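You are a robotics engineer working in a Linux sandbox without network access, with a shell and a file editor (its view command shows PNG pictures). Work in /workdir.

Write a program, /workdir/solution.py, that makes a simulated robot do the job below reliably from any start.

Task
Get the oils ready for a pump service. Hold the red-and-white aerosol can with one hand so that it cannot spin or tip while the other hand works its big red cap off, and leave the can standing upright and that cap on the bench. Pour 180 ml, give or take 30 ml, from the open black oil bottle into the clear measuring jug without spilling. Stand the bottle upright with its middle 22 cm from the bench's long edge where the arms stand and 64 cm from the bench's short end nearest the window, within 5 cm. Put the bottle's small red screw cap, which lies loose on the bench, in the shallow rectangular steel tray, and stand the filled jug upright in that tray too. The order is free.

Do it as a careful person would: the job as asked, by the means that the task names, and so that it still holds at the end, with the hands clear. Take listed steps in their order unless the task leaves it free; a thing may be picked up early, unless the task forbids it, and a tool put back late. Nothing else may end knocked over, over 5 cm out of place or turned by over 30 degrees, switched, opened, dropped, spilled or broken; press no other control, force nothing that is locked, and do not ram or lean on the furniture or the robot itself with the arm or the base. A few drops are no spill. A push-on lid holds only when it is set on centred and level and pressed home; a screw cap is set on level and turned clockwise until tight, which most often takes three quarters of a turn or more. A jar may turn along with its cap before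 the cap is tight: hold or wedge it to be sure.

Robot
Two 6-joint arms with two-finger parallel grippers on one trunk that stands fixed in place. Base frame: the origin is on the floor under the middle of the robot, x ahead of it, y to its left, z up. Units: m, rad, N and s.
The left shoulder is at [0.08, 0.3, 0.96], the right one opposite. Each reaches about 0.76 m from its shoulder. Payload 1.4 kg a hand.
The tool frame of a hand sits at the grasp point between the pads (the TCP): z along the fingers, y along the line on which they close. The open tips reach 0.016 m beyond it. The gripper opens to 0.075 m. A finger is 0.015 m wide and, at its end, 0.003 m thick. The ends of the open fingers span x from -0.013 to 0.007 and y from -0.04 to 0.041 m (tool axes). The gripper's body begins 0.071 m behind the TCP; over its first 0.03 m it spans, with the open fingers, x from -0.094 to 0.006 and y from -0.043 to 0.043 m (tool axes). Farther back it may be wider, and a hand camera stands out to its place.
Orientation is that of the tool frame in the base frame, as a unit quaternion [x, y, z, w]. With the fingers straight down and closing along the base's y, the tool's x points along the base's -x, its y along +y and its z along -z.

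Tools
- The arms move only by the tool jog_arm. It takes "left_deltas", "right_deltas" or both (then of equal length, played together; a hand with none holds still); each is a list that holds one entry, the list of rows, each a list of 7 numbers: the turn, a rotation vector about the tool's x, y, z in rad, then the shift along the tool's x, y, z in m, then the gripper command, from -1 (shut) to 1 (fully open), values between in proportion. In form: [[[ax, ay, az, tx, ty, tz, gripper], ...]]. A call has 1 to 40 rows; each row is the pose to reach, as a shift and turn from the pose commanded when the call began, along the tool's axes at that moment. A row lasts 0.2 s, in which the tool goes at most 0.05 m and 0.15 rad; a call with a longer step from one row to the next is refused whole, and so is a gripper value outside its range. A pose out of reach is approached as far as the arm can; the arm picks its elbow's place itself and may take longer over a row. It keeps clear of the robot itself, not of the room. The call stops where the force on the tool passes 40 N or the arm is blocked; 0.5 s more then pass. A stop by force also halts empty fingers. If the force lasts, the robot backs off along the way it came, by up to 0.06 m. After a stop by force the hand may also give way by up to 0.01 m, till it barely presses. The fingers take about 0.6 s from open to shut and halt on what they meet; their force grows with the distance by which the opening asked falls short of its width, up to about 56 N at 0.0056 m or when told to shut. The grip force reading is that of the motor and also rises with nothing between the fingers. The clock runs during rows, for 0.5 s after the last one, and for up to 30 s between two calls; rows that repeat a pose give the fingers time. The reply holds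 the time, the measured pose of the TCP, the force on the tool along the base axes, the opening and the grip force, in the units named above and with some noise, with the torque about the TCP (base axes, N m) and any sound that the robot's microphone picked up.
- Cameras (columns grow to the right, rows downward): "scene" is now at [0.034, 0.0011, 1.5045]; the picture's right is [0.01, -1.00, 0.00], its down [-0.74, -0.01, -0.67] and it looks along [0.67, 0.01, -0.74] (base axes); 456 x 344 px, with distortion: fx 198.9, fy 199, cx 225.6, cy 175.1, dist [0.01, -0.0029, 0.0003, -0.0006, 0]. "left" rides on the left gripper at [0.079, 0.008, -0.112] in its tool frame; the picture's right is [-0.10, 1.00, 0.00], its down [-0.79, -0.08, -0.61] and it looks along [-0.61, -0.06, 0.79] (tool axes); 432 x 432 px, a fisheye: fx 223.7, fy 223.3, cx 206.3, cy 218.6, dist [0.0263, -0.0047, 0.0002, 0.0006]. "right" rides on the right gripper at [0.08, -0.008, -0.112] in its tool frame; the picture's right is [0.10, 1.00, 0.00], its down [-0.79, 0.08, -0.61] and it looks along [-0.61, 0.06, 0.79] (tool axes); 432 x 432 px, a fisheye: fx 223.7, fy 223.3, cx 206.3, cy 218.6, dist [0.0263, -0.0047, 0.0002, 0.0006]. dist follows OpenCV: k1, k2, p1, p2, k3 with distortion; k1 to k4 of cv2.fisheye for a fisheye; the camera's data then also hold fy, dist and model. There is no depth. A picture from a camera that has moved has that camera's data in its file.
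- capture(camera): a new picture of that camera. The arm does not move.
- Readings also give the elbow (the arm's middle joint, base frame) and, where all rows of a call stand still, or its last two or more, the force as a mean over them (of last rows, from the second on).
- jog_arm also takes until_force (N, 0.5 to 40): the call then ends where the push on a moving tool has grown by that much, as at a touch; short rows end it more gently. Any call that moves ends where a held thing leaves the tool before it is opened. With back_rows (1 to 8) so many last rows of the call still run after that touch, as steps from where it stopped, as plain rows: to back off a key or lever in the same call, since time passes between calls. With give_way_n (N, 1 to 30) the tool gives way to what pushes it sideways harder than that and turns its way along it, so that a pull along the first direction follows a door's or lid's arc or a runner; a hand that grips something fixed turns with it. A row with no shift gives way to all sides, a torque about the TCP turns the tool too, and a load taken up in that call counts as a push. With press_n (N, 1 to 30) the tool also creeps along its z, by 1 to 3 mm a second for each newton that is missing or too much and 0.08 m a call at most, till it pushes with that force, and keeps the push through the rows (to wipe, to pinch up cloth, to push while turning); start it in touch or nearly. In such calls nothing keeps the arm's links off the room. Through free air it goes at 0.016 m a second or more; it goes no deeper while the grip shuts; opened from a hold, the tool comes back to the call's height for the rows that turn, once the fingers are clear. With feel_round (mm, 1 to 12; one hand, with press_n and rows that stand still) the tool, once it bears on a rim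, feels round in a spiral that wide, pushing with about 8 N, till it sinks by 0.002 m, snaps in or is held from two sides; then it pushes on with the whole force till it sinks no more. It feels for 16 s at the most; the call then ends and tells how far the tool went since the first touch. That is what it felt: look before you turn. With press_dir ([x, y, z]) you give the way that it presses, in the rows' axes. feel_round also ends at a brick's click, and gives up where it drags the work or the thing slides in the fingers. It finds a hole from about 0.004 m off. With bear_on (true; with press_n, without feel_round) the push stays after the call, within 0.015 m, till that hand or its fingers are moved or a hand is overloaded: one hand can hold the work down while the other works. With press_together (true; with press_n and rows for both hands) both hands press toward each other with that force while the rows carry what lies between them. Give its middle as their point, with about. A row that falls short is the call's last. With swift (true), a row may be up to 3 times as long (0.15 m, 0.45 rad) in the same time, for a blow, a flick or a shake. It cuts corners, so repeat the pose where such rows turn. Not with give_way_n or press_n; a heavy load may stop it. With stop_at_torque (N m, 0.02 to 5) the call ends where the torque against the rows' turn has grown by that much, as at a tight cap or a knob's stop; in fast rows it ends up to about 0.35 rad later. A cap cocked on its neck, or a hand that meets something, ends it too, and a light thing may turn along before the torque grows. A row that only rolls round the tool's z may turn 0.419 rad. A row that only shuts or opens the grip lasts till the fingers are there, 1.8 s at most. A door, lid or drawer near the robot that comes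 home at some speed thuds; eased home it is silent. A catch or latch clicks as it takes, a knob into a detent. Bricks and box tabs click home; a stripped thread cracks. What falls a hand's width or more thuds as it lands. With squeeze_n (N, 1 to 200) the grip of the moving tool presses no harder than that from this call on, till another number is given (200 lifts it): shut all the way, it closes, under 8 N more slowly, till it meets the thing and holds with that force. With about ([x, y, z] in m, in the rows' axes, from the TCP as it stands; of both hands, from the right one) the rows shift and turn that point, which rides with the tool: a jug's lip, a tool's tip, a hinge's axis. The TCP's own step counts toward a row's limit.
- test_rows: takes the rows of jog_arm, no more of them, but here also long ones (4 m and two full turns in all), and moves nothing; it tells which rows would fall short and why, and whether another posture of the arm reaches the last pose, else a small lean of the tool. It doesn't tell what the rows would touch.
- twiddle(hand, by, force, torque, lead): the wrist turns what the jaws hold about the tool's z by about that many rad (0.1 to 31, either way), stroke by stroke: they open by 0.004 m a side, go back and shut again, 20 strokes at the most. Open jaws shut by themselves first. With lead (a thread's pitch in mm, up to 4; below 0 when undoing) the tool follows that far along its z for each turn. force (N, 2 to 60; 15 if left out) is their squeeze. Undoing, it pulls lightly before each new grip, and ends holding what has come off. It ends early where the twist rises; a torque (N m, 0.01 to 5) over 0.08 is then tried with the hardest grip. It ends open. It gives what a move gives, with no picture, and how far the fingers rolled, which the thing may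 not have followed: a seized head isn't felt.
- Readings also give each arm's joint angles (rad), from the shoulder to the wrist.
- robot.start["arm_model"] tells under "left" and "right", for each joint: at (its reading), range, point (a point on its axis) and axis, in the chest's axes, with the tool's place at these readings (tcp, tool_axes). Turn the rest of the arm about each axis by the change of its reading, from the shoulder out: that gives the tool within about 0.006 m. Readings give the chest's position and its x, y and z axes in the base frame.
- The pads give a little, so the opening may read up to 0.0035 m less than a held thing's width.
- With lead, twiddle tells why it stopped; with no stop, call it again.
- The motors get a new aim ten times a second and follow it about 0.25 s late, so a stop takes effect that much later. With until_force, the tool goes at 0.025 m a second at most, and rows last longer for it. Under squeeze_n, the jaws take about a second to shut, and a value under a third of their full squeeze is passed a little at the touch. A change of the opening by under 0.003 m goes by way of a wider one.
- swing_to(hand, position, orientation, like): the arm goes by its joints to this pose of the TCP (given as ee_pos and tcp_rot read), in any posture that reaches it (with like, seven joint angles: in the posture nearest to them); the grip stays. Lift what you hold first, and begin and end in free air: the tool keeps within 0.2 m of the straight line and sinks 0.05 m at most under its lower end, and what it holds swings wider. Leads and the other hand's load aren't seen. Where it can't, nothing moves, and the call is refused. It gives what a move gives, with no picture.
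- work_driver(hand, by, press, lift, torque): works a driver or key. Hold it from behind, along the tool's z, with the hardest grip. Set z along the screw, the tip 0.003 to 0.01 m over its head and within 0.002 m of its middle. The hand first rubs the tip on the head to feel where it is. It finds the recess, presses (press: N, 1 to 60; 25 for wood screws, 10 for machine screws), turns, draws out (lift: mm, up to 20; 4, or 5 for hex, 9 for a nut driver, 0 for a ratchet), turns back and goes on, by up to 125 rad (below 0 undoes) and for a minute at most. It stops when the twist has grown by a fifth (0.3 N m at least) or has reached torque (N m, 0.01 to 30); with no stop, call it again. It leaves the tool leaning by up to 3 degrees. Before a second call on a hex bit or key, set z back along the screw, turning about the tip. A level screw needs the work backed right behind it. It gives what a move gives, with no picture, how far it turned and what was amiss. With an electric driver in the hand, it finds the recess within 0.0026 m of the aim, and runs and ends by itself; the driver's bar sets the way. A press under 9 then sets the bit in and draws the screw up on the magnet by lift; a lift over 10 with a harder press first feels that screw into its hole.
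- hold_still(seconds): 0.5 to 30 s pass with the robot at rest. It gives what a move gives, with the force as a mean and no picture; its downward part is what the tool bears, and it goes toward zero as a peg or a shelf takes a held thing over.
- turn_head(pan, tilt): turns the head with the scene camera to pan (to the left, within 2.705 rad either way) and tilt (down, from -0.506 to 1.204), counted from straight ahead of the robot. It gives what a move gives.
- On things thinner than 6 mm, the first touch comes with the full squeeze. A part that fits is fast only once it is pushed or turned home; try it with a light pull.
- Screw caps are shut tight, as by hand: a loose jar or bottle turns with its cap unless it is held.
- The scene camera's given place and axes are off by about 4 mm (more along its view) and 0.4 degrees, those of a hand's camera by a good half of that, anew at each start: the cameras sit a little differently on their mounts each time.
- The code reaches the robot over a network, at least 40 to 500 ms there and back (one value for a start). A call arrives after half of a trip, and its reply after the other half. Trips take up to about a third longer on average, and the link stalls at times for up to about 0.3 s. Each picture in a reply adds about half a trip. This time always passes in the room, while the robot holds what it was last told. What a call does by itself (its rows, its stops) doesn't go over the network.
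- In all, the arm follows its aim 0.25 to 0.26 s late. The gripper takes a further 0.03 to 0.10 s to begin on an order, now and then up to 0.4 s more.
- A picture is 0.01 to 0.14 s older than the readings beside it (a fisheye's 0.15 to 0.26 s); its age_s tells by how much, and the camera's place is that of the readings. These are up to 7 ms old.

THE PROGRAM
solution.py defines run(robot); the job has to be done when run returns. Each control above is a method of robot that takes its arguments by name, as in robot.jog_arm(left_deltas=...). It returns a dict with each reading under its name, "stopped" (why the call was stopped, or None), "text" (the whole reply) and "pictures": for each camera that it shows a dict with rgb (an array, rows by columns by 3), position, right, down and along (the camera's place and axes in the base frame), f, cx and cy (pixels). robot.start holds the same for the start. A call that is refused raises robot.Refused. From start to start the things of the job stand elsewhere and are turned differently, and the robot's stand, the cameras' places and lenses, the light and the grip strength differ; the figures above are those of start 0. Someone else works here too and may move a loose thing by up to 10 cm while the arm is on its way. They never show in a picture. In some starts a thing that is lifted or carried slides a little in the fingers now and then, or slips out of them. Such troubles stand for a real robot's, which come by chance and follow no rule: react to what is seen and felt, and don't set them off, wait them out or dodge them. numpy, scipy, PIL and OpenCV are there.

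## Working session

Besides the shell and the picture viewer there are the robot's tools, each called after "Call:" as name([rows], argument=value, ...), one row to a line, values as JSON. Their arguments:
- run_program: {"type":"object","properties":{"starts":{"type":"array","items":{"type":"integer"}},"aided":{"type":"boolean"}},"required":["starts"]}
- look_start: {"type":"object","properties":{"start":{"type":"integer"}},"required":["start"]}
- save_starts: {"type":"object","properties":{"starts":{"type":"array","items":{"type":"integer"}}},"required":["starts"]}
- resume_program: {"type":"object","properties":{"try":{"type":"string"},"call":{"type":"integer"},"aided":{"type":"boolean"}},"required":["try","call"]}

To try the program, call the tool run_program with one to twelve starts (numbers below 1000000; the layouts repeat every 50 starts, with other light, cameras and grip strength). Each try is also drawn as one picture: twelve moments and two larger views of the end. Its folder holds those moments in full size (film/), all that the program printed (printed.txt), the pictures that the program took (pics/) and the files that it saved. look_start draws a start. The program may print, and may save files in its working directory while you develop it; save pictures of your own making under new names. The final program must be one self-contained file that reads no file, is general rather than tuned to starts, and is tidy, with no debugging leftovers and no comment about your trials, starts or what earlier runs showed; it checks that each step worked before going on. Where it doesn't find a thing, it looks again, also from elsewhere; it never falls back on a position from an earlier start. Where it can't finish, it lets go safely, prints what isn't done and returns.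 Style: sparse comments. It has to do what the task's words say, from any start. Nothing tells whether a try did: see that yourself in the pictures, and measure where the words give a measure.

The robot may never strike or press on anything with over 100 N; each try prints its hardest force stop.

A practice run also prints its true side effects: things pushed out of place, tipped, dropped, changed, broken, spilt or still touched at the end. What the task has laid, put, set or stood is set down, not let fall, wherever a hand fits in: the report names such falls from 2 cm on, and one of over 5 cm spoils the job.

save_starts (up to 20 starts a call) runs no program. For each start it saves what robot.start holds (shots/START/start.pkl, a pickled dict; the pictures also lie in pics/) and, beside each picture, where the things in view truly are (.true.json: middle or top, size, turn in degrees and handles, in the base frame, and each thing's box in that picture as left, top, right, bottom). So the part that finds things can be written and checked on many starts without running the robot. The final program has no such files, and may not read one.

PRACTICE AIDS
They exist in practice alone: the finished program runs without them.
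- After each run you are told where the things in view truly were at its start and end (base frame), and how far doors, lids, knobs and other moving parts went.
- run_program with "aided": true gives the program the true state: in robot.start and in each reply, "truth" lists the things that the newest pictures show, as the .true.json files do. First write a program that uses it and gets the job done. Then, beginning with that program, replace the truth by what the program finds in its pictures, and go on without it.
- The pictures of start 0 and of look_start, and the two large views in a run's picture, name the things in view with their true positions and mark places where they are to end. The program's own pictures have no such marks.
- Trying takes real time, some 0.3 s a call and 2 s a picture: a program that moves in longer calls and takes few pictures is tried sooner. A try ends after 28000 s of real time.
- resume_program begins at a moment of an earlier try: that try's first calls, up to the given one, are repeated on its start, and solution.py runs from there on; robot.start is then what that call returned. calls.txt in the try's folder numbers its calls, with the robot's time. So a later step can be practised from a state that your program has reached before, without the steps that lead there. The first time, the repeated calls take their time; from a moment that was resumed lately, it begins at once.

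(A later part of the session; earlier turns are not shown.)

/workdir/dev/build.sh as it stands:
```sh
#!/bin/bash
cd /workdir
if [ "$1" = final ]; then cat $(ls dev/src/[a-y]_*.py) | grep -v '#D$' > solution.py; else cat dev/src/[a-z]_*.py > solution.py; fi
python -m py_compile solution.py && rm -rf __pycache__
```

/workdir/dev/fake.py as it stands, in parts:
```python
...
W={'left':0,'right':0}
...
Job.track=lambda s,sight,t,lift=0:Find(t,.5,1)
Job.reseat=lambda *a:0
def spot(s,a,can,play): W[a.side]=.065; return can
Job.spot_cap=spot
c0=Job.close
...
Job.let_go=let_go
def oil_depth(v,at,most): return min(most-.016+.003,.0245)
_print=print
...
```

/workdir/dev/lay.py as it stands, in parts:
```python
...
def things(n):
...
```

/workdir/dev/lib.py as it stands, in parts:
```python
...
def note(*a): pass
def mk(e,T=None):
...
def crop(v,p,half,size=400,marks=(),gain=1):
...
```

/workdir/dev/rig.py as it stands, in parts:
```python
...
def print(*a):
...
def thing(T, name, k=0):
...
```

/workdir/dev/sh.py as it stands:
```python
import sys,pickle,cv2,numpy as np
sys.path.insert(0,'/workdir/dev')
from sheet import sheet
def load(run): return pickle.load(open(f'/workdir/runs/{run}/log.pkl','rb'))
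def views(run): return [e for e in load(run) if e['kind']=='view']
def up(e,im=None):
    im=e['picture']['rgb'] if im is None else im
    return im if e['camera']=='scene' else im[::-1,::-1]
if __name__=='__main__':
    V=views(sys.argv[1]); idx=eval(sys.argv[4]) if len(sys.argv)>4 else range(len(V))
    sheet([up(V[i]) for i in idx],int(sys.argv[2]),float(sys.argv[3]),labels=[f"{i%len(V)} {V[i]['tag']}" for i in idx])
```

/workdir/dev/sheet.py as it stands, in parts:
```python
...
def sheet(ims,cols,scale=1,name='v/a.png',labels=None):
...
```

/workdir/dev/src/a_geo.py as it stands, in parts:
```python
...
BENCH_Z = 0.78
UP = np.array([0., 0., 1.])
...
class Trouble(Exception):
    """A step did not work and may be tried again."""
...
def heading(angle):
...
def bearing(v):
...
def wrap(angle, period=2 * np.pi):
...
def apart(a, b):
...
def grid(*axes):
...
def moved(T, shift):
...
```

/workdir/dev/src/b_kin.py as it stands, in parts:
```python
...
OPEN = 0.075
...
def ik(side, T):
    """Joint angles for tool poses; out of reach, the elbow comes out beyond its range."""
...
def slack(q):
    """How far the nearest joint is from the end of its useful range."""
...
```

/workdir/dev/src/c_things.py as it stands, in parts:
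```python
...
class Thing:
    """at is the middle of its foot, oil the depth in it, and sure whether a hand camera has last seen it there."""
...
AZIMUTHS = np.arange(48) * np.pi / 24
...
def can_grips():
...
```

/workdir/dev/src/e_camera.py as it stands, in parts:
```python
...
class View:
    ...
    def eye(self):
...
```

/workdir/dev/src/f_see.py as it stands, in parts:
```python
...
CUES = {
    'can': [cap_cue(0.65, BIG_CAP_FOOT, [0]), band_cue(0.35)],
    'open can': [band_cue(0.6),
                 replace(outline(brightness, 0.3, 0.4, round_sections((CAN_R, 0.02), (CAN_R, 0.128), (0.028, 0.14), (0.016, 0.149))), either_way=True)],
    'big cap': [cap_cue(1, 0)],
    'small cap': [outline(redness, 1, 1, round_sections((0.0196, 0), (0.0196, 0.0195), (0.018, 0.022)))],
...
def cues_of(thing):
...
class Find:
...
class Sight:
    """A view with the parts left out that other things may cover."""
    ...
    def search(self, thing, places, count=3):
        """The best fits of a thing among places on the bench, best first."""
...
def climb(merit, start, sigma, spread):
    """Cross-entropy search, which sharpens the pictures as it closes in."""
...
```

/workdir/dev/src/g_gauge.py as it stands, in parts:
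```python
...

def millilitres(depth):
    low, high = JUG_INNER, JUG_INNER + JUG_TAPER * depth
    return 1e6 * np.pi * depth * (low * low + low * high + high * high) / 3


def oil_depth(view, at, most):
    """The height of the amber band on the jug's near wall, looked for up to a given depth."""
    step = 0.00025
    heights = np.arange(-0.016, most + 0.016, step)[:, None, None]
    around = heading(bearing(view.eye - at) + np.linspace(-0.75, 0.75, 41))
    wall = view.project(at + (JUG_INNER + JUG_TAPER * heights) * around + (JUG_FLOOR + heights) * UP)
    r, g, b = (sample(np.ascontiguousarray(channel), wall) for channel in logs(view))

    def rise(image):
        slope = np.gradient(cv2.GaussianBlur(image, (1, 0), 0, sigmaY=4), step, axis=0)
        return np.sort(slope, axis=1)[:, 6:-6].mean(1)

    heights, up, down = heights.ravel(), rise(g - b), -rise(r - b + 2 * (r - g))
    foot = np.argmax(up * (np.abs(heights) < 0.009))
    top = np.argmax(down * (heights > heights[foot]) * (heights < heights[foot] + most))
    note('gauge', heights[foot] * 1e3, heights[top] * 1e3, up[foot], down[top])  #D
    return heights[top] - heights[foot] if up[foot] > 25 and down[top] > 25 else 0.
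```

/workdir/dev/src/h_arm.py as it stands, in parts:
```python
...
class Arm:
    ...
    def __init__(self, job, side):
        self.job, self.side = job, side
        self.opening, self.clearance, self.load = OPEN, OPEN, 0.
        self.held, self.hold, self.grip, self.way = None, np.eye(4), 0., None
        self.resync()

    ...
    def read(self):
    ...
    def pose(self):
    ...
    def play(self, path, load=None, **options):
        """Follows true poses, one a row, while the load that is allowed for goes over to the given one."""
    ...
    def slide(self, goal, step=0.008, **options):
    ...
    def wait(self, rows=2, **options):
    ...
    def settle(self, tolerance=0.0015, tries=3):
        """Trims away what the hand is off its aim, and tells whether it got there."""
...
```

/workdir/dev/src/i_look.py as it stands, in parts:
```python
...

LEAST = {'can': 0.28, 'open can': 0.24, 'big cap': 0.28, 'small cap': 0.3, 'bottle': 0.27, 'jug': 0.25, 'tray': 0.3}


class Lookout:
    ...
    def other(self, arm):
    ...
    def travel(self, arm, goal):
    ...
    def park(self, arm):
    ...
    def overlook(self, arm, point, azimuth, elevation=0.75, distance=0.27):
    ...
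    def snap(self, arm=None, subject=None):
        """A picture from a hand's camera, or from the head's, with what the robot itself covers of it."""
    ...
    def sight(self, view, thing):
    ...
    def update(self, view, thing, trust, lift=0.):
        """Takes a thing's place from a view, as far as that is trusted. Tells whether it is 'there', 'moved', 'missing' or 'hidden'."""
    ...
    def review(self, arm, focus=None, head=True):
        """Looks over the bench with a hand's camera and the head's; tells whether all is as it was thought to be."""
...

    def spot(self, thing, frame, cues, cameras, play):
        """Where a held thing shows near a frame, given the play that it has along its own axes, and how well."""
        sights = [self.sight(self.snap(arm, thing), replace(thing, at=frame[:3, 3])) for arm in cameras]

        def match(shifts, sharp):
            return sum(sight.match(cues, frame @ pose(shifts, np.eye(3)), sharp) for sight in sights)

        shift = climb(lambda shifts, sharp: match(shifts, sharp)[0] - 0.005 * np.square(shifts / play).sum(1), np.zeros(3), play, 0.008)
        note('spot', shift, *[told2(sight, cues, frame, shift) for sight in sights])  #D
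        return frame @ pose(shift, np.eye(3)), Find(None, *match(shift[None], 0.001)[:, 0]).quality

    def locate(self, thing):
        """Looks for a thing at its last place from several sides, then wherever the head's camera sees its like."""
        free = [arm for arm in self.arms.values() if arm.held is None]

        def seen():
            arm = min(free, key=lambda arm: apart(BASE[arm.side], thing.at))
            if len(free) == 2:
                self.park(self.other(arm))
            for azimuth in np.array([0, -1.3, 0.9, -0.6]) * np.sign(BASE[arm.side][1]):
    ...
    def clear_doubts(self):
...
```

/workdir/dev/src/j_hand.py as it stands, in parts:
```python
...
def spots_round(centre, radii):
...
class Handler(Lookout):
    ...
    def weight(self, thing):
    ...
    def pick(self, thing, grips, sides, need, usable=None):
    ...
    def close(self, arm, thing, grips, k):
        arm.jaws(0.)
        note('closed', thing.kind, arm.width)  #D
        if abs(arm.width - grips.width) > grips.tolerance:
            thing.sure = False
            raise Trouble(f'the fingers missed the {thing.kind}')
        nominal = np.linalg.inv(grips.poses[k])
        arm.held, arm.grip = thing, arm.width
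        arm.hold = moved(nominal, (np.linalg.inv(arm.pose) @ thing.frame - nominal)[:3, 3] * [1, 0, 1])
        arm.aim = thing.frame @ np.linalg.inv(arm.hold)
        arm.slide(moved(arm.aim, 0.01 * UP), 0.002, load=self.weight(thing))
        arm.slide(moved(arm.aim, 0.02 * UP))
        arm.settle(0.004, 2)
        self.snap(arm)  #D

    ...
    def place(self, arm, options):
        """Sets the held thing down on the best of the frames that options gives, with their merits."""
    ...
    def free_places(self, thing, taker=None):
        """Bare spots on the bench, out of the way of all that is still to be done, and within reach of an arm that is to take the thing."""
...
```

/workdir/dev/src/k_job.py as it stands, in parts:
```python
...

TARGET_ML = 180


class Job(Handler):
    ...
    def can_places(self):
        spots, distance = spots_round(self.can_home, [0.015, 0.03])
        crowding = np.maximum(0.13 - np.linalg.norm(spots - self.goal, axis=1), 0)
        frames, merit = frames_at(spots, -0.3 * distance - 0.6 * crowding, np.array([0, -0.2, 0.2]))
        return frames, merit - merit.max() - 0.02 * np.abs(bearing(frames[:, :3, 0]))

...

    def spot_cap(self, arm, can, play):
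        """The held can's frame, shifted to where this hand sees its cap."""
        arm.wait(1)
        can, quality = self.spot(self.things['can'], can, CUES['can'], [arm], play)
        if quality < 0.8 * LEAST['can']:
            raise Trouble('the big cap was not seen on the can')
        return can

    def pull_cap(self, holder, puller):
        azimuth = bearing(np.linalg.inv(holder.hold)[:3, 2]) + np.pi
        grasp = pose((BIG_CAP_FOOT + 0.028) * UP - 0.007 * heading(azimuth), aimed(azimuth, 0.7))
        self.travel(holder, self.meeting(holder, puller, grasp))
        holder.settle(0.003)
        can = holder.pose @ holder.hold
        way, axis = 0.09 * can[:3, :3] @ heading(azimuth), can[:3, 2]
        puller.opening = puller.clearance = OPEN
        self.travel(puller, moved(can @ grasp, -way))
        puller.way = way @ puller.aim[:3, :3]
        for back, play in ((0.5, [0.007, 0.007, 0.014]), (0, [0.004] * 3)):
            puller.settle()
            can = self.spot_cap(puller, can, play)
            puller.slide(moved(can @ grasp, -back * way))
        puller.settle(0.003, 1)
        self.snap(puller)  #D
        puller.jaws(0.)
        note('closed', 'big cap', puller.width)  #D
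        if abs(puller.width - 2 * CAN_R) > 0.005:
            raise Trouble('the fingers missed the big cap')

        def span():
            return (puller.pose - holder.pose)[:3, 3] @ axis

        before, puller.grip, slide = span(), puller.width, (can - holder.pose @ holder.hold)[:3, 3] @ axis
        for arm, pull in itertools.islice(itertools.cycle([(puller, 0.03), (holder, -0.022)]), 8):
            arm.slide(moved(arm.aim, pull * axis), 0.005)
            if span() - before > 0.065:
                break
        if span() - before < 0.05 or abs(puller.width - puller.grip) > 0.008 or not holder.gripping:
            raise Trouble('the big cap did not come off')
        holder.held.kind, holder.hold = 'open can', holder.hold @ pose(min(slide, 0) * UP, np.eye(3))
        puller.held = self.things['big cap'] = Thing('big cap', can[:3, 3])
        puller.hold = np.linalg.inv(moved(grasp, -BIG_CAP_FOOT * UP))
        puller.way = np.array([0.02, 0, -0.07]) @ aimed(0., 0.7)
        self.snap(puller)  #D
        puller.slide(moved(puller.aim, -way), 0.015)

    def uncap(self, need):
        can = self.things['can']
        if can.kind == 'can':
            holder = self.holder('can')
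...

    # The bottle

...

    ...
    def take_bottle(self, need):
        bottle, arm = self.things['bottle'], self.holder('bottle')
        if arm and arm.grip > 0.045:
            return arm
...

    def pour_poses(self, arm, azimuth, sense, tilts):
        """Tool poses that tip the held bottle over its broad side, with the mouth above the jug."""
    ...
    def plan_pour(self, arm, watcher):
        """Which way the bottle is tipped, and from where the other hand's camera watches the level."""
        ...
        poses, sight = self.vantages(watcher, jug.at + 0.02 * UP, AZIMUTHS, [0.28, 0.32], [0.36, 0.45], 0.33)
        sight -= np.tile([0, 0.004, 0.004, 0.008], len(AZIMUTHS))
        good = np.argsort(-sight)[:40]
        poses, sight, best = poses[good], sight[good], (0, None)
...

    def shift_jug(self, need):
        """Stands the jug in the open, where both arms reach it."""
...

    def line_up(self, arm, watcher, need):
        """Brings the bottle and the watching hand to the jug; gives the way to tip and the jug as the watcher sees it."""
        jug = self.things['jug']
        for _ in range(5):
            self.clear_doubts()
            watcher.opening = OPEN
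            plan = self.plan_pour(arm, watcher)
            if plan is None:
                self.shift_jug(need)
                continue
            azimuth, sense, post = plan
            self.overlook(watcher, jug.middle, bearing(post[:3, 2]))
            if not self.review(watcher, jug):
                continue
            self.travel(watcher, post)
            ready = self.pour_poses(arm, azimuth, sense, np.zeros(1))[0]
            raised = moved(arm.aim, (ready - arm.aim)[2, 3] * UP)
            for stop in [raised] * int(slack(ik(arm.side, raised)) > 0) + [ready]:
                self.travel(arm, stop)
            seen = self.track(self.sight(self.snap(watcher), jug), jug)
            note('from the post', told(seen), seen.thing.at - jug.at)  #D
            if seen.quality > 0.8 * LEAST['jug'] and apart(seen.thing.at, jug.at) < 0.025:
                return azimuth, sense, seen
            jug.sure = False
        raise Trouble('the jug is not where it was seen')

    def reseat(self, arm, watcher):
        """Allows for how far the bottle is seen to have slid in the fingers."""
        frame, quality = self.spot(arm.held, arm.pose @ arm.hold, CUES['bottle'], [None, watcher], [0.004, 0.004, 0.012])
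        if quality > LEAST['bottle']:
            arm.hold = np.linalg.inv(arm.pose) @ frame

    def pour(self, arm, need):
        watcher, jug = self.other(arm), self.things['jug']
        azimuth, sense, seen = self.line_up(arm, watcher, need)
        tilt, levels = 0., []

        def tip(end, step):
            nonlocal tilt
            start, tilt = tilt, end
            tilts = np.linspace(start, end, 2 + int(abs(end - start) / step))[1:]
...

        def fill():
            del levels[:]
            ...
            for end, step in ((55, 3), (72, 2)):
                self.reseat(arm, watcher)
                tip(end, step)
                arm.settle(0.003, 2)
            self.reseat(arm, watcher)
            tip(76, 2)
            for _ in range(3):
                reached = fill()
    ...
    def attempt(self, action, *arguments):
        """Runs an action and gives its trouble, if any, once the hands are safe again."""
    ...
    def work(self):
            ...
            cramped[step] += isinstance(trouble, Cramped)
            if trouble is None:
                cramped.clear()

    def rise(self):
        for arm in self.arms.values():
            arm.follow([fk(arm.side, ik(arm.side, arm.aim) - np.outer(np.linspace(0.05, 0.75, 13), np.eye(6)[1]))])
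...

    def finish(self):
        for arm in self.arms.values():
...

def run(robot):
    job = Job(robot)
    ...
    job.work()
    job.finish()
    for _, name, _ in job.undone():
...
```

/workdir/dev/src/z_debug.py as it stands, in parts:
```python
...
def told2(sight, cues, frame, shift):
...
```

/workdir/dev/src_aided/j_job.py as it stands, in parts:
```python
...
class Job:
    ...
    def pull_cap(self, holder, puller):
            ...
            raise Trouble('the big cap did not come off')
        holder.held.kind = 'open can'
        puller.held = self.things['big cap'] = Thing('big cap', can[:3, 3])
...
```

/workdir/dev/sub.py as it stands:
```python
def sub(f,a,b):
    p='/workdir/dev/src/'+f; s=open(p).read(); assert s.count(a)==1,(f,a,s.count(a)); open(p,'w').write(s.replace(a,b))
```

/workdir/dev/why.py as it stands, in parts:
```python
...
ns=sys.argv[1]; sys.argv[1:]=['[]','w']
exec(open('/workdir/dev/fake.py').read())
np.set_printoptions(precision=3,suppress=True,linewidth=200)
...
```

View /workdir/v/a.png

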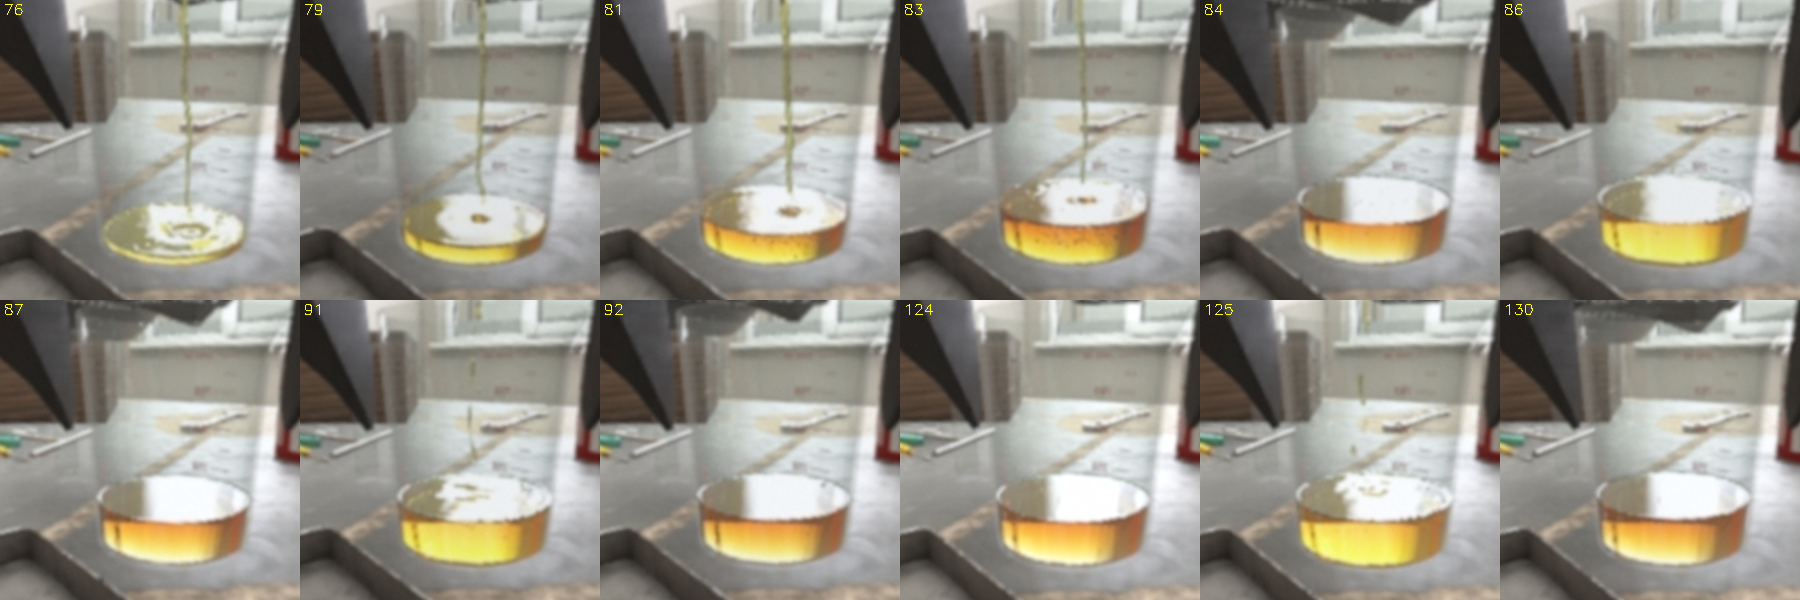

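```bash
cd /workdir && export OMP_NUM_THREADS=1 OPENBLAS_NUM_THREADS=1; for r in 013_start0 013_start2 014_start0 015_start1 015_start36 015_start52; do echo $r $(grep "^pour plan" runs/$r/log.txt | tail -1 | cut -c10-80); grep "^gauge" runs/$r/log.txt | awk '$4>25&&$5>25{printf "%s/%s ",$2,$3}' | cut -c1-330; echo; done; python - <<'E'
exec(open('/workdir/dev/lib.py').read())
ims=[];lab=[]
for r in ('013_start0','013_start2','014_start0','015_start1','015_start36','015_start52'):
    V=views(r); g=[i for i,e in enumerate(V) if e['tag']=='fill.gauge']; 
    k=[i for i,e in enumerate(V) if e['tag']=='pour.gauge'][0]
    for i in (g[0],k-5,k):
        e=V[i]; v=mk(e); p=np.r_[e['truth']['jug'][:2],BENCH_Z+.06]
        ims.append(crop(v,p,.1,290,[(CUES['jug'][:3:2],Thing('jug',e['things']['jug'][1]).frame,(0,255,255))]*(i==g[0]))); lab.append(f'{r} {i}')
sheet(ims,6,1,labels=lab)
E
```

```text
013_start0 0.09925 (0.2618 1) [487.4 181.8 903.1] -0.7854
4/9.25 4.25/10.25 4.5/11.75 4.5/14 4.25/16.25 4.25/18.25 4.5/19.75 4.5/21 4.25/22.5 4.5/23.75 4.5/25 4.25/25.75 4.25/26.25 4.5/26.75 4.5/28.25 5/28.25 

013_start2 0.1056 (0.2618 1) [448.9 156.4 903.1] -0.3927
2.75/7.75 3.5/9.25 3.5/9.75 3.75/12.75 4/15 3.75/18 3.75/20.25 3.75/22 3.75/24.25 3.75/25.25 3.75/27.25 4.25/26.5 4.75/26.5 4.5/26.5 4.5/26.5 2.75/26.5 4.75/27.25 4.5/27.25 4.75/27.25 4.75/27.25 3/27.5 4.5/28.5 

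014_start0 0.0702 (0.1309 1) [546.4 208.6 903.1] -0.7854
-0.75/4.5 -0.25/5.75 -0.25/6 -0.25/7.25 -0.25/9.25 1.388e-14/11.75 1.388e-14/14 -0.5/16 -0.5/17.5 -0.25/18.75 -0.5/20.5 -0.5/21.75 -0.25/22 -0.5/22.25 -0.5/23.25 1.388e-14/23.75 

015_start1 0.1076 (0.9163 1) [377.2 260.9 889.0] -1.047
0.25/6.25 1.25/9.25 1.5/11.5 1.5/12.5 2/15.25 2.25/19.25 2/22.25 2/24.5 7/26 7/25.75 0.25/26.25 7/26.5 7/26.5 7/26.5 7/26.25 1.388e-14/27.5 7/27.75 4/25.5 4.25/25.5 4/25.5 4/25.75 4/25.5 4/25.5 4/25.5 4/25.5 4/25.5 4/25.5 4/25.5 3.75/25.5 3.75/25.5 3.75/25.5 4.25/26 4.5/25.75 4.75/26 4.25/25.75 4.5/26 4.5/26 4.5/26 4.5/26 4.5/26

015_start36 0.09595 (0 1) [534.4 212.3 903.1] -0.7854
5.25/10.75 6/11.5 6/13.5 6/15.25 6/18.25 6/20.5 6/22.5 6/24.25 6/25.75 6.25/27.25 6/28 6/28.75 6/29.5 6/30.25 6.25/30.25 

015_start52 0.105 (0.2618 1) [504.3 176.8 889.0] -0.6545
5.25/10.5 5.25/12.75 5.25/15.5 5.25/17.25 5.25/19.25 5.25/20.25 5.25/22 5.25/24 5.5/26.75 5.5/28 5.25/29.5 5.75/29.75 
```

View /workdir/v/a.png

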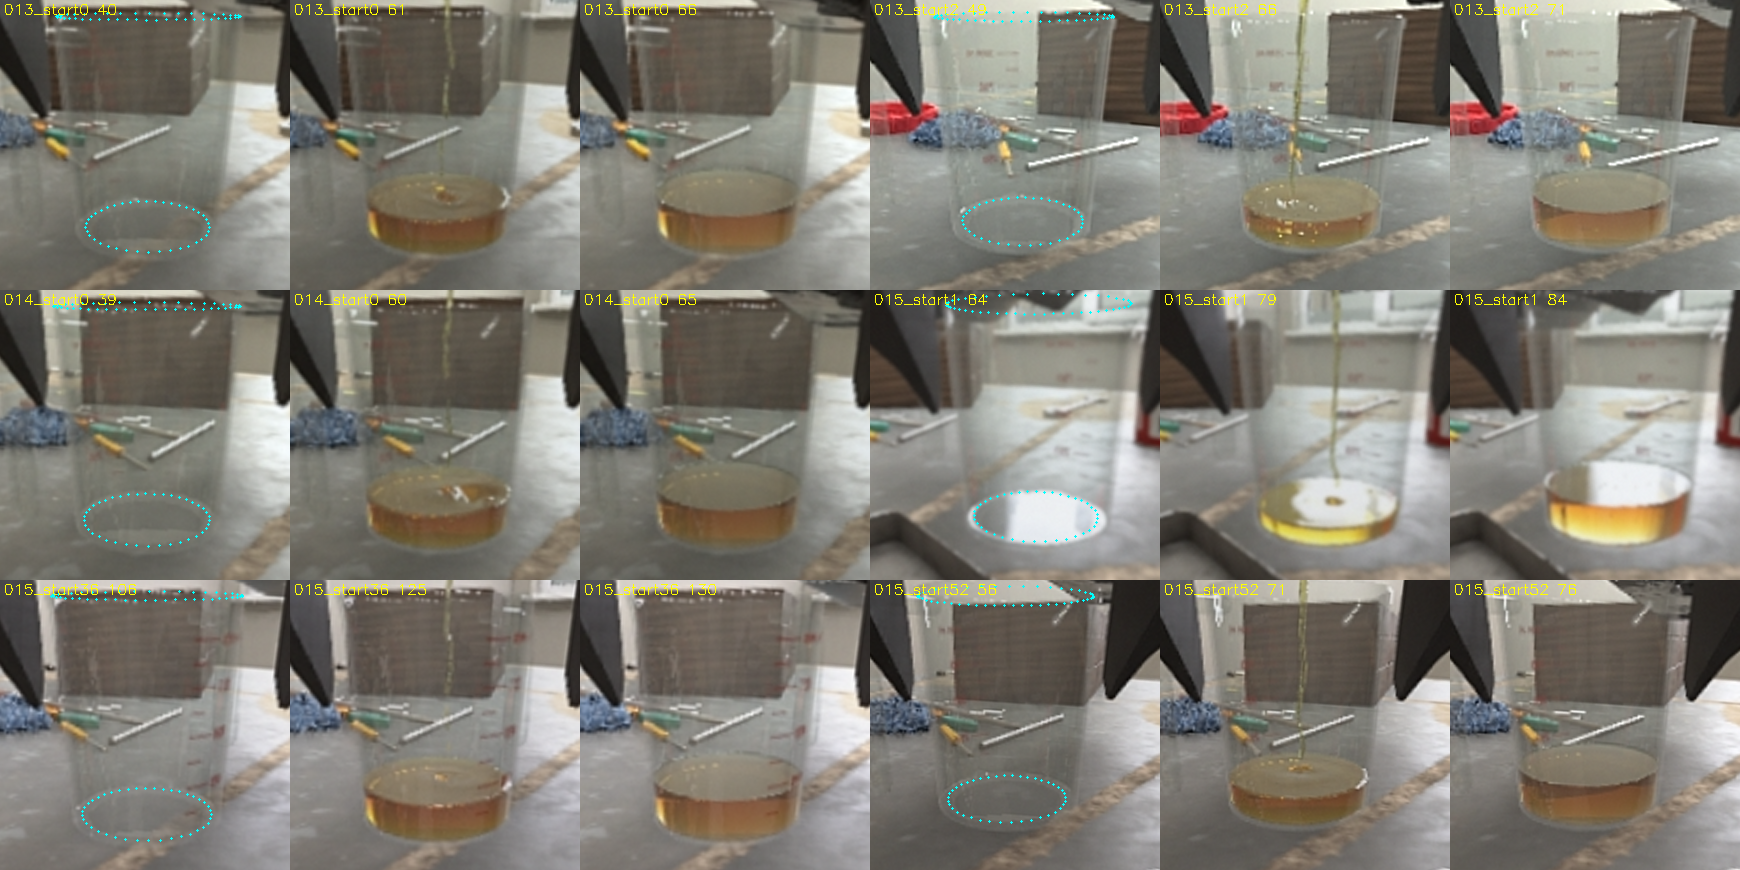

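```bash
cd /workdir && export OMP_NUM_THREADS=1 OPENBLAS_NUM_THREADS=1; cat > dev/t47.py <<'E'
exec(open('/workdir/dev/lib.py').read())
R=[]
for r in sys.argv[1:]:
    V=views(r); seenpos=[]
    for i,e in enumerate(V):
        if e['camera']=='scene' or 'jug' not in e['things'] or 'jug' not in e['seen'] or any(a['held']=='jug' for a in e['arms'].values()): continue
        v=mk(e); t=e['seen']['jug']; at=np.r_[t[:2],BENCH_Z]; d=at+.02*UP-v.eye; D=np.linalg.norm(d); el=np.arcsin(-d[2]/D)
        if D>.45 or el<.3 or any(np.linalg.norm(v.eye-p)<.02 for p in seenpos) and e['tag']!='pour.gauge': continue
        seenpos.append(v.eye); oil=e['things']['jug'][3]
        S=Sight(v,[c for c in v.covers if np.linalg.norm(c.mean(0)-v.eye)<D]); J=Thing('jug',at,t[3],oil)
        f=S.search(J,at+grid(*[np.arange(-.016,.017,.004)]*2,[0]),1)[0]
        if f.share<.8: continue
        if oil>.01:
            print(r,i,e['tag'],'el %.2f D %.2f az %.1f'%(el,D,bearing(d)),'ml %.0f'%millilitres(oil_depth(v,f.thing.at,.04)),'held %.0f'%millilitres(oil),'q %.2f'%f.quality); continue
        P=at+grid(*[np.arange(-.11,.11,.004)]*2,[0]); P=P[(np.linalg.norm(P-at,axis=1)>.05)&(np.linalg.norm(P-at,axis=1)<.11)]
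        g=S.search(J,P,2); g=max([x.quality for x in g if apart(x.thing.at,at)>.035 and x.share>.6]+[0])
        R.append((el,D,f.quality,g,(f.thing.at-at)@heading(bearing(d))))
R=np.array(R); np.set_printoptions(precision=2)
for a,b in ((.3,.42),(.42,.5),(.5,.62),(.62,.75),(.75,.9),(.9,1.5)):
    m=(R[:,0]>=a)&(R[:,0]<b); print(a,b,'true',np.sort(R[m,2])[:9],'n',m.sum(),'false',np.sort(R[m,3])[-3:],'along',np.round(1e3*np.mean(R[m,4])) if m.any() else '')
E
python dev/t47.py 013_start0 013_start2 014_start0 015_start1 > /tmp/a.txt & python dev/t47.py 015_start36 015_start52 012_start52 012_start55 012_start58 012_start61 > /tmp/b.txt; wait; cat /tmp/a.txt /tmp/b.txt | cut -c1-170
```

```text
013_start0 66 pour.gauge el 0.36 D 0.33 az -0.8 ml 179 held 175 q 0.42
013_start0 71 seen.review el 0.45 D 0.43 az -0.7 ml 175 held 171 q 0.50
013_start0 72 reach.review el 0.42 D 0.39 az 0.5 ml 179 held 171 q 0.46
013_start0 83 seen.review el 0.44 D 0.43 az -0.9 ml 177 held 171 q 0.52
013_start0 85 reach.review el 0.79 D 0.31 az -1.2 ml 156 held 171 q 0.53
013_start0 94 seen.review el 0.90 D 0.32 az -0.1 ml 0 held 171 q 0.34
013_start0 95 seen.review el 0.91 D 0.31 az -0.9 ml 190 held 171 q 0.57
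013_start0 96 seen.review el 0.92 D 0.31 az 0.8 ml 0 held 171 q 0.27
013_start0 144 seen.review el 0.83 D 0.36 az -0.5 ml 177 held 171 q 0.60
013_start2 71 pour.gauge el 0.36 D 0.32 az -0.4 ml 173 held 173 q 0.41
013_start2 76 pour.gauge el 0.35 D 0.32 az -0.4 ml 175 held 175 q 0.42
013_start2 81 pour.gauge el 0.35 D 0.32 az -0.4 ml 184 held 180 q 0.44
013_start2 87 reach.review el 0.64 D 0.31 az -0.3 ml 194 held 177 q 0.57
013_start2 89 reach.confirm el 0.54 D 0.25 az -0.2 ml 194 held 177 q 0.56
013_start2 96 seen.review el 0.45 D 0.43 az -0.5 ml 180 held 177 q 0.50
013_start2 98 reach.review el 0.81 D 0.30 az -1.1 ml 165 held 177 q 0.62
013_start2 107 seen.review el 0.93 D 0.31 az -0.0 ml 0 held 177 q 0.36
013_start2 208 seen.review el 0.77 D 0.32 az -0.6 ml 192 held 177 q 0.59
014_start0 65 pour.gauge el 0.36 D 0.33 az -0.8 ml 177 held 175 q 0.34
014_start0 82 reach.review el 0.77 D 0.36 az -0.9 ml 173 held 175 q 0.59
014_start0 91 seen.review el 0.91 D 0.32 az -0.0 ml 0 held 175 q 0.44
014_start0 93 seen.review el 0.87 D 0.35 az -0.3 ml 0 held 175 q 0.51
015_start1 84 pour.gauge el 0.35 D 0.29 az -1.0 ml 143 held 165 q 0.40
015_start1 87 pour.gauge el 0.35 D 0.29 az -1.0 ml 148 held 192 q 0.39
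015_start1 92 pour.gauge el 0.35 D 0.29 az -1.0 ml 160 held 204 q 0.39
015_start1 126 pour.gauge el 0.35 D 0.28 az -1.0 ml 167 held 215 q 0.39
015_start1 130 pour.gauge el 0.35 D 0.28 az -1.0 ml 169 held 219 q 0.39
015_start1 138 pick.review el 0.88 D 0.32 az -0.0 ml 0 held 169 q 0.44
015_start1 140 reach.confirm el 0.95 D 0.26 az -0.4 ml 0 held 169 q 0.35
015_start1 141 reach.confirm el 0.86 D 0.23 az -0.5 ml 0 held 169 q 0.42
015_start1 146 stow.place el 0.92 D 0.27 az -0.5 ml 0 held 169 q 0.45
015_start1 147 seen.review el 0.87 D 0.32 az -0.1 ml 0 held 169 q 0.42
015_start1 149 seen.review el 0.71 D 0.34 az -0.7 ml 202 held 169 q 0.63
0.3 0.42 true [0.27 0.36 0.43 0.48] n 4 false [0.23 0.26 0.27] along -4.0
0.42 0.5 true [0.37] n 1 false [0.22] along -15.0
0.5 0.62 true [0.25] n 1 false [0.14] along 2.0
0.62 0.75 true [0.35 0.43 0.44 0.5  0.58] n 5 false [0.22 0.22 0.25] along -5.0
0.75 0.9 true [0.35 0.44 0.49 0.49 0.51 0.51 0.52 0.52 0.54] n 10 false [0.21 0.21 0.22] along -2.0
0.9 1.5 true [0.46 0.48 0.48] n 3 false [0.14 0.22 0.24] along -5.0
015_start36 130 pour.gauge el 0.34 D 0.33 az -0.8 ml 186 held 179 q 0.38
015_start36 162 pick.review el 0.74 D 0.37 az -0.9 ml 171 held 177 q 0.59
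015_start36 174 seen.review el 0.87 D 0.32 az -0.1 ml 0 held 177 q 0.43
015_start36 179 seen.review el 0.57 D 0.37 az -1.1 ml 158 held 177 q 0.60
015_start36 186 seen.review el 0.65 D 0.37 az -0.3 ml 192 held 177 q 0.49
015_start52 76 pour.gauge el 0.35 D 0.28 az -0.7 ml 188 held 179 q 0.39
015_start52 84 pick.review el 0.80 D 0.30 az -1.0 ml 171 held 177 q 0.63
015_start52 93 seen.review el 0.91 D 0.31 az -0.1 ml 0 held 177 q 0.50
015_start52 95 seen.review el 0.67 D 0.36 az -1.1 ml 188 held 177 q 0.73Traceback (most recent call last):
  File "/workdir/dev/t47.py", line 9, in <module>
    seenpos.append(v.eye); oil=e['things']['jug'][3]
                               ~~~~~~~~~~~~~~~~~~^^^
IndexError: tuple index out of range
```

```bash
cd /workdir && python - <<'E'
import sys,re; sys.path.insert(0,'dev')
from sub import sub
def cut(f,a,b,new):
    p='dev/src/'+f; s=open(p).read(); i=s.index(a); j=s.index(b,i); open(p,'w').write(s[:i]+new+s[j:])
cut('i_look.py','    def spot(self','    def locate(self','''    def reseat(self, arm, cameras, play):
        """Finds where a held thing sits in the fingers, given the play that it has there; it may also have slid far down."""
        thing, frame = arm.held, arm.pose @ arm.hold
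        sights = [self.sight(self.snap(camera, thing), replace(thing, at=frame[:3, 3])) for camera in cameras]

        def match(shifts, sharp):
            return sum(sight.match(cues_of(thing), frame @ pose(shifts, np.eye(3)), sharp) for sight in sights)

        def merit(shifts, sharp):
            return match(shifts, sharp)[0] - 0.005 * np.minimum(np.square(shifts / play), [9, 9, 6]).sum(1)

        shifts = np.array([climb(merit, -slide * UP, [play, play, 0.008], 0.007) for slide in (0, 0.02, 0.04, 0.06, 0.08)])
        shift = shifts[merit(shifts, 0.001).argmax()]
        note('spot', shift, *[told2(sight, cues_of(thing), frame, shift) for sight in sights], merit(shifts, 0.001))  #D
        if Find(thing, *match(shift[None], 0.001)[:, 0]).quality < 0.8 * LEAST[thing.kind]:
            return False
        arm.hold, arm.slid = arm.hold @ pose(shift, np.eye(3)), arm.slid - shift[2]
        if arm.slid > SLIDE:
            raise Trouble(f'the {thing.kind} has slid in the fingers')
        return True

''')
sub('i_look.py',"'jug': 0.25, 'tray': 0.3}\n","'jug': 0.27, 'tray': 0.3}\nSLIDE = 0.022\n")
sub('h_arm.py',"self.held, self.hold, self.grip, self.way = None, np.eye(4), 0., None","self.held, self.hold, self.grip, self.slid, self.way = None, np.eye(4), 0., 0., None")
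sub('j_hand.py',"arm.held, arm.grip = thing, arm.width","arm.held, arm.grip, arm.slid = thing, arm.width, 0.")
cut('k_job.py','    def spot_cap(','    def pull_cap(','')
sub('k_job.py','''        for back, play in ((0.5, [0.007, 0.007, 0.014]), (0, [0.004] * 3)):
            puller.settle()
            can = self.spot_cap(puller, can, play)
            puller.slide(moved(can @ grasp, -back * way))
''','''        for back, play in ((0.5, 0.007), (0, 0.004)):
            puller.settle()
            puller.wait(1)
            if not self.reseat(holder, [puller], play):
                raise Trouble('the big cap was not seen on the can')
            puller.slide(moved(holder.pose @ holder.hold @ grasp, -back * way))
''')
sub('k_job.py',"holder.held.kind, holder.hold = 'open can', holder.hold @ pose(min(slide, 0) * UP, np.eye(3))","holder.held.kind = 'open can'")
sub('k_job.py',"before, puller.grip, slide = span(), puller.width, (can - holder.pose @ holder.hold)[:3, 3] @ axis","before, puller.grip = span(), puller.width")
cut('k_job.py','    def uncap(','    # The bottle','''    def put_can_back(self):
        if holder := self.holder('can'):
            self.park(self.other(holder))
            self.place(holder, self.can_places)
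            self.park(holder)

    def uncap(self, need):
        can = self.things['can']
        if can.kind == 'can':
            self.put_can_back()
            holder = self.pick(can, can_grips(), ('right', 'left'), need)
            if self.can_home is None:
                self.can_home = can.at.copy()
            self.pull_cap(holder, self.other(holder))
        self.put_can_back()
        if puller := self.holder('big cap'):
            self.place(puller, lambda: self.free_places(self.things['big cap']))
            self.park(puller)

''')
sub('k_job.py',"spots_round(self.can_home, [0.015, 0.03])","spots_round(self.things['can'].at if self.can_home is None else self.can_home, [0.015, 0.03])")
sub('k_job.py',"if arm and arm.grip > 0.045:","if arm and arm.grip > 0.045 and arm.slid < SLIDE:")
sub('k_job.py','''        sight -= np.tile([0, 0.004, 0.004, 0.008], len(AZIMUTHS))
''','''        glare = np.exp(-np.square(wrap(bearing(poses[:, :3, 2]) - WINDOW) / 0.5))
        sight -= np.tile([0, 0.004, 0.004, 0.008], len(AZIMUTHS)) + 0.025 * glare
''')
sub('k_job.py','TARGET_ML = 180\n','TARGET_ML = 180\nWINDOW = -1.35\n')
cut('k_job.py','    def line_up(','        def fill():','''    def line_up(self, arm, watcher, need):
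        """Brings the bottle beside the jug, above its rim, and the watching hand to its post; gives the way to tip."""
        jug = self.things['jug']
        for _ in range(5):
            self.clear_doubts()
            watcher.opening = OPEN
            plan = self.plan_pour(arm, watcher)
            if plan is None:
                self.shift_jug(need)
                continue
            azimuth, sense, post = plan
            ready = self.pour_poses(arm, azimuth, sense, np.zeros(1))[0]
            raised = moved(arm.aim, (ready - arm.aim)[2, 3] * UP)
            self.park(watcher)
            for stop in [raised] * int(slack(ik(arm.side, raised)) > 0) + [ready]:
                self.travel(arm, stop)
            self.overlook(watcher, jug.middle, bearing(post[:3, 2]))
            if self.review(watcher, jug):
                self.travel(watcher, post)
                return azimuth, sense
        raise Trouble('the jug is not where it was seen')

    def pour(self, arm, need):
        watcher, jug = self.other(arm), self.things['jug']
        azimuth, sense = self.line_up(arm, watcher, need)
        tilt, levels, feet = 0., [], []

        def tip(end, step):
            nonlocal tilt
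            start, tilt = tilt, end
            tilts = np.linspace(start, end, 2 + int(abs(end - start) / step))[1:]
            arm.play(self.pour_poses(arm, azimuth, sense, np.radians(tilts)), self.weight(arm.held))

        def gauge():
            band = oil_band(self.snap(watcher), jug.at, jug.oil + 0.016)
            if band:
                feet.append(band[0])
                jug.oil = band[1] - np.median(feet[:9])
            elif jug.oil > 0.007:
                jug.sure = False
                raise Trouble('the jug was lost from sight while pouring')
            levels.append((self.now['clock'], self.poured))
            note('pour', self.now['clock'], tilt, self.poured)  #D

''')
sub('k_job.py','''                self.reseat(arm, watcher)
                tip(end, step)
                arm.settle(0.003, 2)
            self.reseat(arm, watcher)
            tip(76, 2)
''','''                self.reseat(arm, [None, watcher], 0.004)
                tip(end, step)
                arm.settle(0.003, 2)
            self.reseat(arm, [None, watcher], 0.004)
            tip(76, 2)
            if self.update(self.snap(), jug, 0) == 'moved':
                raise Trouble('the jug was moved')
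''')
sub('k_job.py','''            if trouble is None:
                cramped.clear()
''','''            if trouble is None:
                cramped.clear()
            if failures[step] >= 6 and not self.empty_hands():
                return
''')
cut('k_job.py','    def finish(self','def run(robot)','''    def empty_hands(self):
        self.attempt(self.put_can_back)
        for arm in self.arms.values():
            if arm.held is not None:
                self.attempt(self.place, arm, lambda: self.free_places(arm.held))
            self.attempt(self.park, arm)
        return all(arm.held is None for arm in self.arms.values())


''')
sub('k_job.py','job.finish()','job.empty_hands()')
sub('g_gauge.py','''def oil_depth(view, at, most):
    """The height of the amber band on the jug's near wall, looked for up to a given depth."""''','''def oil_band(view, at, most):
    """The heights of the foot and the top of the amber band on the jug's near wall, looked for up to a given depth."""''')
sub('g_gauge.py','''heights.ravel(), rise(g - b), -rise''','''heights.ravel(), rise(g - b) + np.maximum(rise(g), 0), -rise''')
sub('g_gauge.py','''return heights[top] - heights[foot] if up[foot] > 25 and down[top] > 25 else 0.''','''return (heights[foot], heights[top]) if up[foot] > 25 and down[top] > 25 else None''')
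s=open('dev/fake.py').read()
s=s.replace("Job.reseat=lambda *a:0\ndef spot(s,a,can,play): W[a.side]=.065; return can\nJob.spot_cap=spot","def spot(s,a,c,play):\n    if c[0]: W[c[0].side]=.065\n    return True\nJob.reseat=spot; Job.update=lambda *a:'there'")
s=s.replace("def oil_depth(v,at,most): return min(most-.016+.003,.0245)","def oil_band(v,at,most): return 0,min(most-.016+.003,.0245)")
open('dev/fake.py','w').write(s)
E
dev/build.sh; export OMP_NUM_THREADS=1 OPENBLAS_NUM_THREADS=1; cat > dev/t48.py <<'E'
exec(open('/workdir/dev/lib.py').read())
for r in sys.argv[1:]:
    out=[]; oil=0
    for i,e in enumerate(views(r)):
        if e['tag'].endswith('.gauge'):
            G=[]; note=lambda *a:G.extend(a[1:])
            b=oil_band(mk(e),e['things']['jug'][1],oil+.016)
            if b: oil=b[1]-b[0]
            out.append('%.1f/%.0f'%(1e3*b[0],millilitres(oil)) if b else '(%.0f %.0f)'%tuple(G[2:]))
    print(r,*out)
E
python dev/t48.py 013_start0 013_start2 014_start0 015_start1 015_start36 015_start52
```

```text
013_start0 (26 9) (27 9) (24 9) (25 11) (24 9) (26 10) (25 9) (24 10) (24 10) (25 9) (51 12) 1.5/38 1.8/45 2.0/52 1.8/70 1.8/89 1.8/103 2.0/113 2.0/122 1.8/135 1.8/144 1.8/154 1.8/160 1.8/163 2.0/165 2.0/177 2.3/177
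013_start2 -4.2/2 -4.2/2 (42 23) -4.0/2 -4.0/2 (41 23) (40 22) (43 25) (40 24) -3.7/2 (41 25) 0.5/29 0.8/39 1.0/45 1.0/68 1.0/85 1.3/105 1.3/124 1.0/139 1.3/154 1.3/161 1.3/177 -3.0/205 -3.2/207 -3.2/207 -3.2/207 1.0/175 -3.0/211 -3.2/213 -3.5/215 -3.2/213 1.0/182 -3.0/221
014_start0 (31 4) (29 4) (31 4) (30 4) (30 6) (31 6) (29 5) (29 4) (28 5) (29 4) (29 5) 1.5/38 2.0/43 2.3/43 2.0/54 2.0/68 2.3/85 2.3/100 2.0/116 1.8/131 2.0/137 1.8/150 2.0/158 2.0/161 2.0/163 2.0/169 2.3/173
015_start1 (75 7) (76 7) (73 1) (76 8) (76 6) (77 9) (76 7) (77 9) (77 7) (76 9) (75 8) 0.5/113 -0.2/39 0.5/56 0.8/68 0.8/77 1.0/98 1.0/128 1.0/150 1.0/167 1.0/177 1.3/175 0.5/182 1.3/179 1.3/179 1.3/179 1.3/179 0.5/190 1.3/190 -1.5/194 -1.2/194 -1.2/194 -1.2/194 -1.2/194 -1.2/194 -1.2/192 -1.2/194 -1.2/194 -1.2/194 -1.2/194 -1.2/192 -1.2/192 -1.5/194 -1.0/194 -1.0/194 -0.7/192 -1.0/194 -0.7/192 -0.7/192 -1.0/194 -0.7/192 -0.7/192 -1.7/207 -0.7/202 -1.0/200 -0.7/200 -1.7/211 -0.7/204
015_start36 (13 16) (12 15) (12 14) (10 13) (12 13) (11 16) (13 16) (11 16) (12 15) (12 16) 2.3/39 3.0/39 3.0/54 3.0/68 3.0/90 3.0/107 2.8/124 3.0/137 3.0/148 3.0/158 3.0/165 3.0/171 3.0/177 3.0/182 3.3/180
015_start52 (41 14) (40 17) (39 15) (39 16) (38 18) (38 16) (38 18) (39 18) 8.8/54 1.3/38 1.3/56 1.3/76 1.3/90 1.3/103 1.3/113 1.3/126 1.3/143 1.5/160 1.5/171 1.3/184 1.5/186
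```

```bash
cd /workdir && python - <<'E'
import sys,re; sys.path.insert(0,'dev')
from sub import sub
sub('g_gauge.py','rise(g - b) + np.maximum(rise(g), 0)','rise(g - b + 1.5 * np.maximum(g, GLARE))')
sub('g_gauge.py','def millilitres(','GLARE = np.log(190)\n\n\ndef millilitres(')
sub('g_gauge.py','(heights > heights[foot]) *','(heights > heights[foot] + 0.003) *')
sub('g_gauge.py','np.abs(heights) < 0.009','np.abs(heights - 0.001) < 0.007')
sub('k_job.py','jug.at, jug.oil + 0.016)','jug.at, max(jug.oil, 0.002) + 0.009)')
sub('k_job.py','np.median(feet[:9])','np.median(feet)')
sub('k_job.py','elif jug.oil > 0.007:','elif jug.oil > 0.012:')
s=open('dev/fake.py').read().replace('most-.016+.003','most-.009+.003'); open('dev/fake.py','w').write(s)
s=open('dev/t48.py').read().replace("oil+.016","max(oil,.002)+.009").replace("if b: oil=b[1]-b[0]","if b: F.append(b[0]); oil=b[1]-np.median(F)").replace("oil=0","oil=0; F=[]").replace("    for i,e in enumerate(views(r)):\n","    for i,e in enumerate(views(r)):\n        if 'line_up' in e['tag']: F=[]\n").replace("'%.1f/%.0f'%(1e3*b[0],millilitres(oil))","'%.0f/%.0f'%(1e3*b[0],millilitres(oil))").replace("'(%.0f %.0f)'%tuple(G[2:])","'-'")
open('dev/t48.py','w').write(s)
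E
dev/build.sh; export OMP_NUM_THREADS=1 OPENBLAS_NUM_THREADS=1; python dev/t48.py 013_start0 013_start2 014_start0 015_start1 015_start36 015_start52;  (timeout 520 python dev/fake.py "range(50,70)" a q > /tmp/fa.txt 2>&1 &) ; timeout 520 python dev/fake.py "range(70,90)" b q > /tmp/fb.txt 2>&1; sleep 25; cat /tmp/fa.txt /tmp/fb.txt | cut -c1-420
```

```text
013_start0 - - - - - - - - - - - 2/38 2/46 2/54 2/70 2/89 2/103 2/114 2/124 2/135 2/144 2/154 2/160 2/163 2/167 2/179 2/180
013_start2 - - - - - - - - - - - 0/32 1/42 1/47 1/69 1/85 1/107 1/126 1/139 1/156 1/163 1/179 2/174 2/173 2/173 2/173 0/173 2/179 2/179 2/179 2/179 1/180 2/188
014_start0 - - - - - - - - - - - 2/38 2/45 2/45 2/54 2/68 2/87 2/101 2/116 2/129 2/137 2/148 2/158 2/161 2/163 2/169 2/175
015_start1 - - - - - - - - - - - - 0/36 1/54 1/65 2/74 2/96 2/125 2/146 2/162 2/171 2/172 2/173 2/175 2/175 2/175 3/175 2/180 2/186 -0/184 -0/187 -0/188 -0/188 -1/188 -0/188 -0/186 -0/188 -0/188 -0/188 -0/188 -1/186 -0/186 -0/186 0/190 0/190 0/190 -0/190 0/190 -0/190 0/190 0/190 0/190 -1/198 0/200 -0/195 0/196 -1/201 0/200
015_start36 - - - - - - - - - - 2/39 3/42 3/54 3/68 3/90 3/107 3/122 3/137 3/148 3/158 3/165 3/171 3/177 3/182 3/182
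015_start52 - - - - - - - - 8/61 1/14 1/56 1/76 1/90 1/103 1/113 1/126 1/143 2/161 2/173 1/184 2/188
50 ok(0.50); 51 ok; 52 ok; 53 ok; 54 ok+y; 55 ok; 56 ok; 57 ok; 58 ok; 59 ok; 60 ok; 61 ok(0.50); 62 ok; 63 ok+j; 64 ok; 65 ok; 66 ok+y; 67 ok; 68 ok; 69 ok; 70 ok+y; 71 ok; 72 ok; 73 ok; 74 ok+y; 75 ok+y; 76 ok(0.62); 77 ok+y; 78 ok(0.62); 79 ok+y; 80 ok; 81 ok; 82 ok(0.50); 83 ok(0.62); 
 84 11s 558 gsma:12 !no_room_to_take_the_small gcan:34 gcan:34 m0.0:31 pope:40 pbig:33 gbot:11 gbot:40 gbot:40 pbot:40 gbot:37 gbot:37 ppla:114 ppla:113 pbot:40 gsma:12 gsma:8 gjug:40 gjug:40 pjug:18 gsma:8 !no_room_to_take_the_small gsma:8 gsma:16 gsma:16 gsma:16 psma:22 gsma:33 gsma:33 psma:9 gjug:40 gjug:40 pjug:17
85 ok; 86 ok+j(0.50); 87 ok+y; 88 ok; 89 ok; 
```

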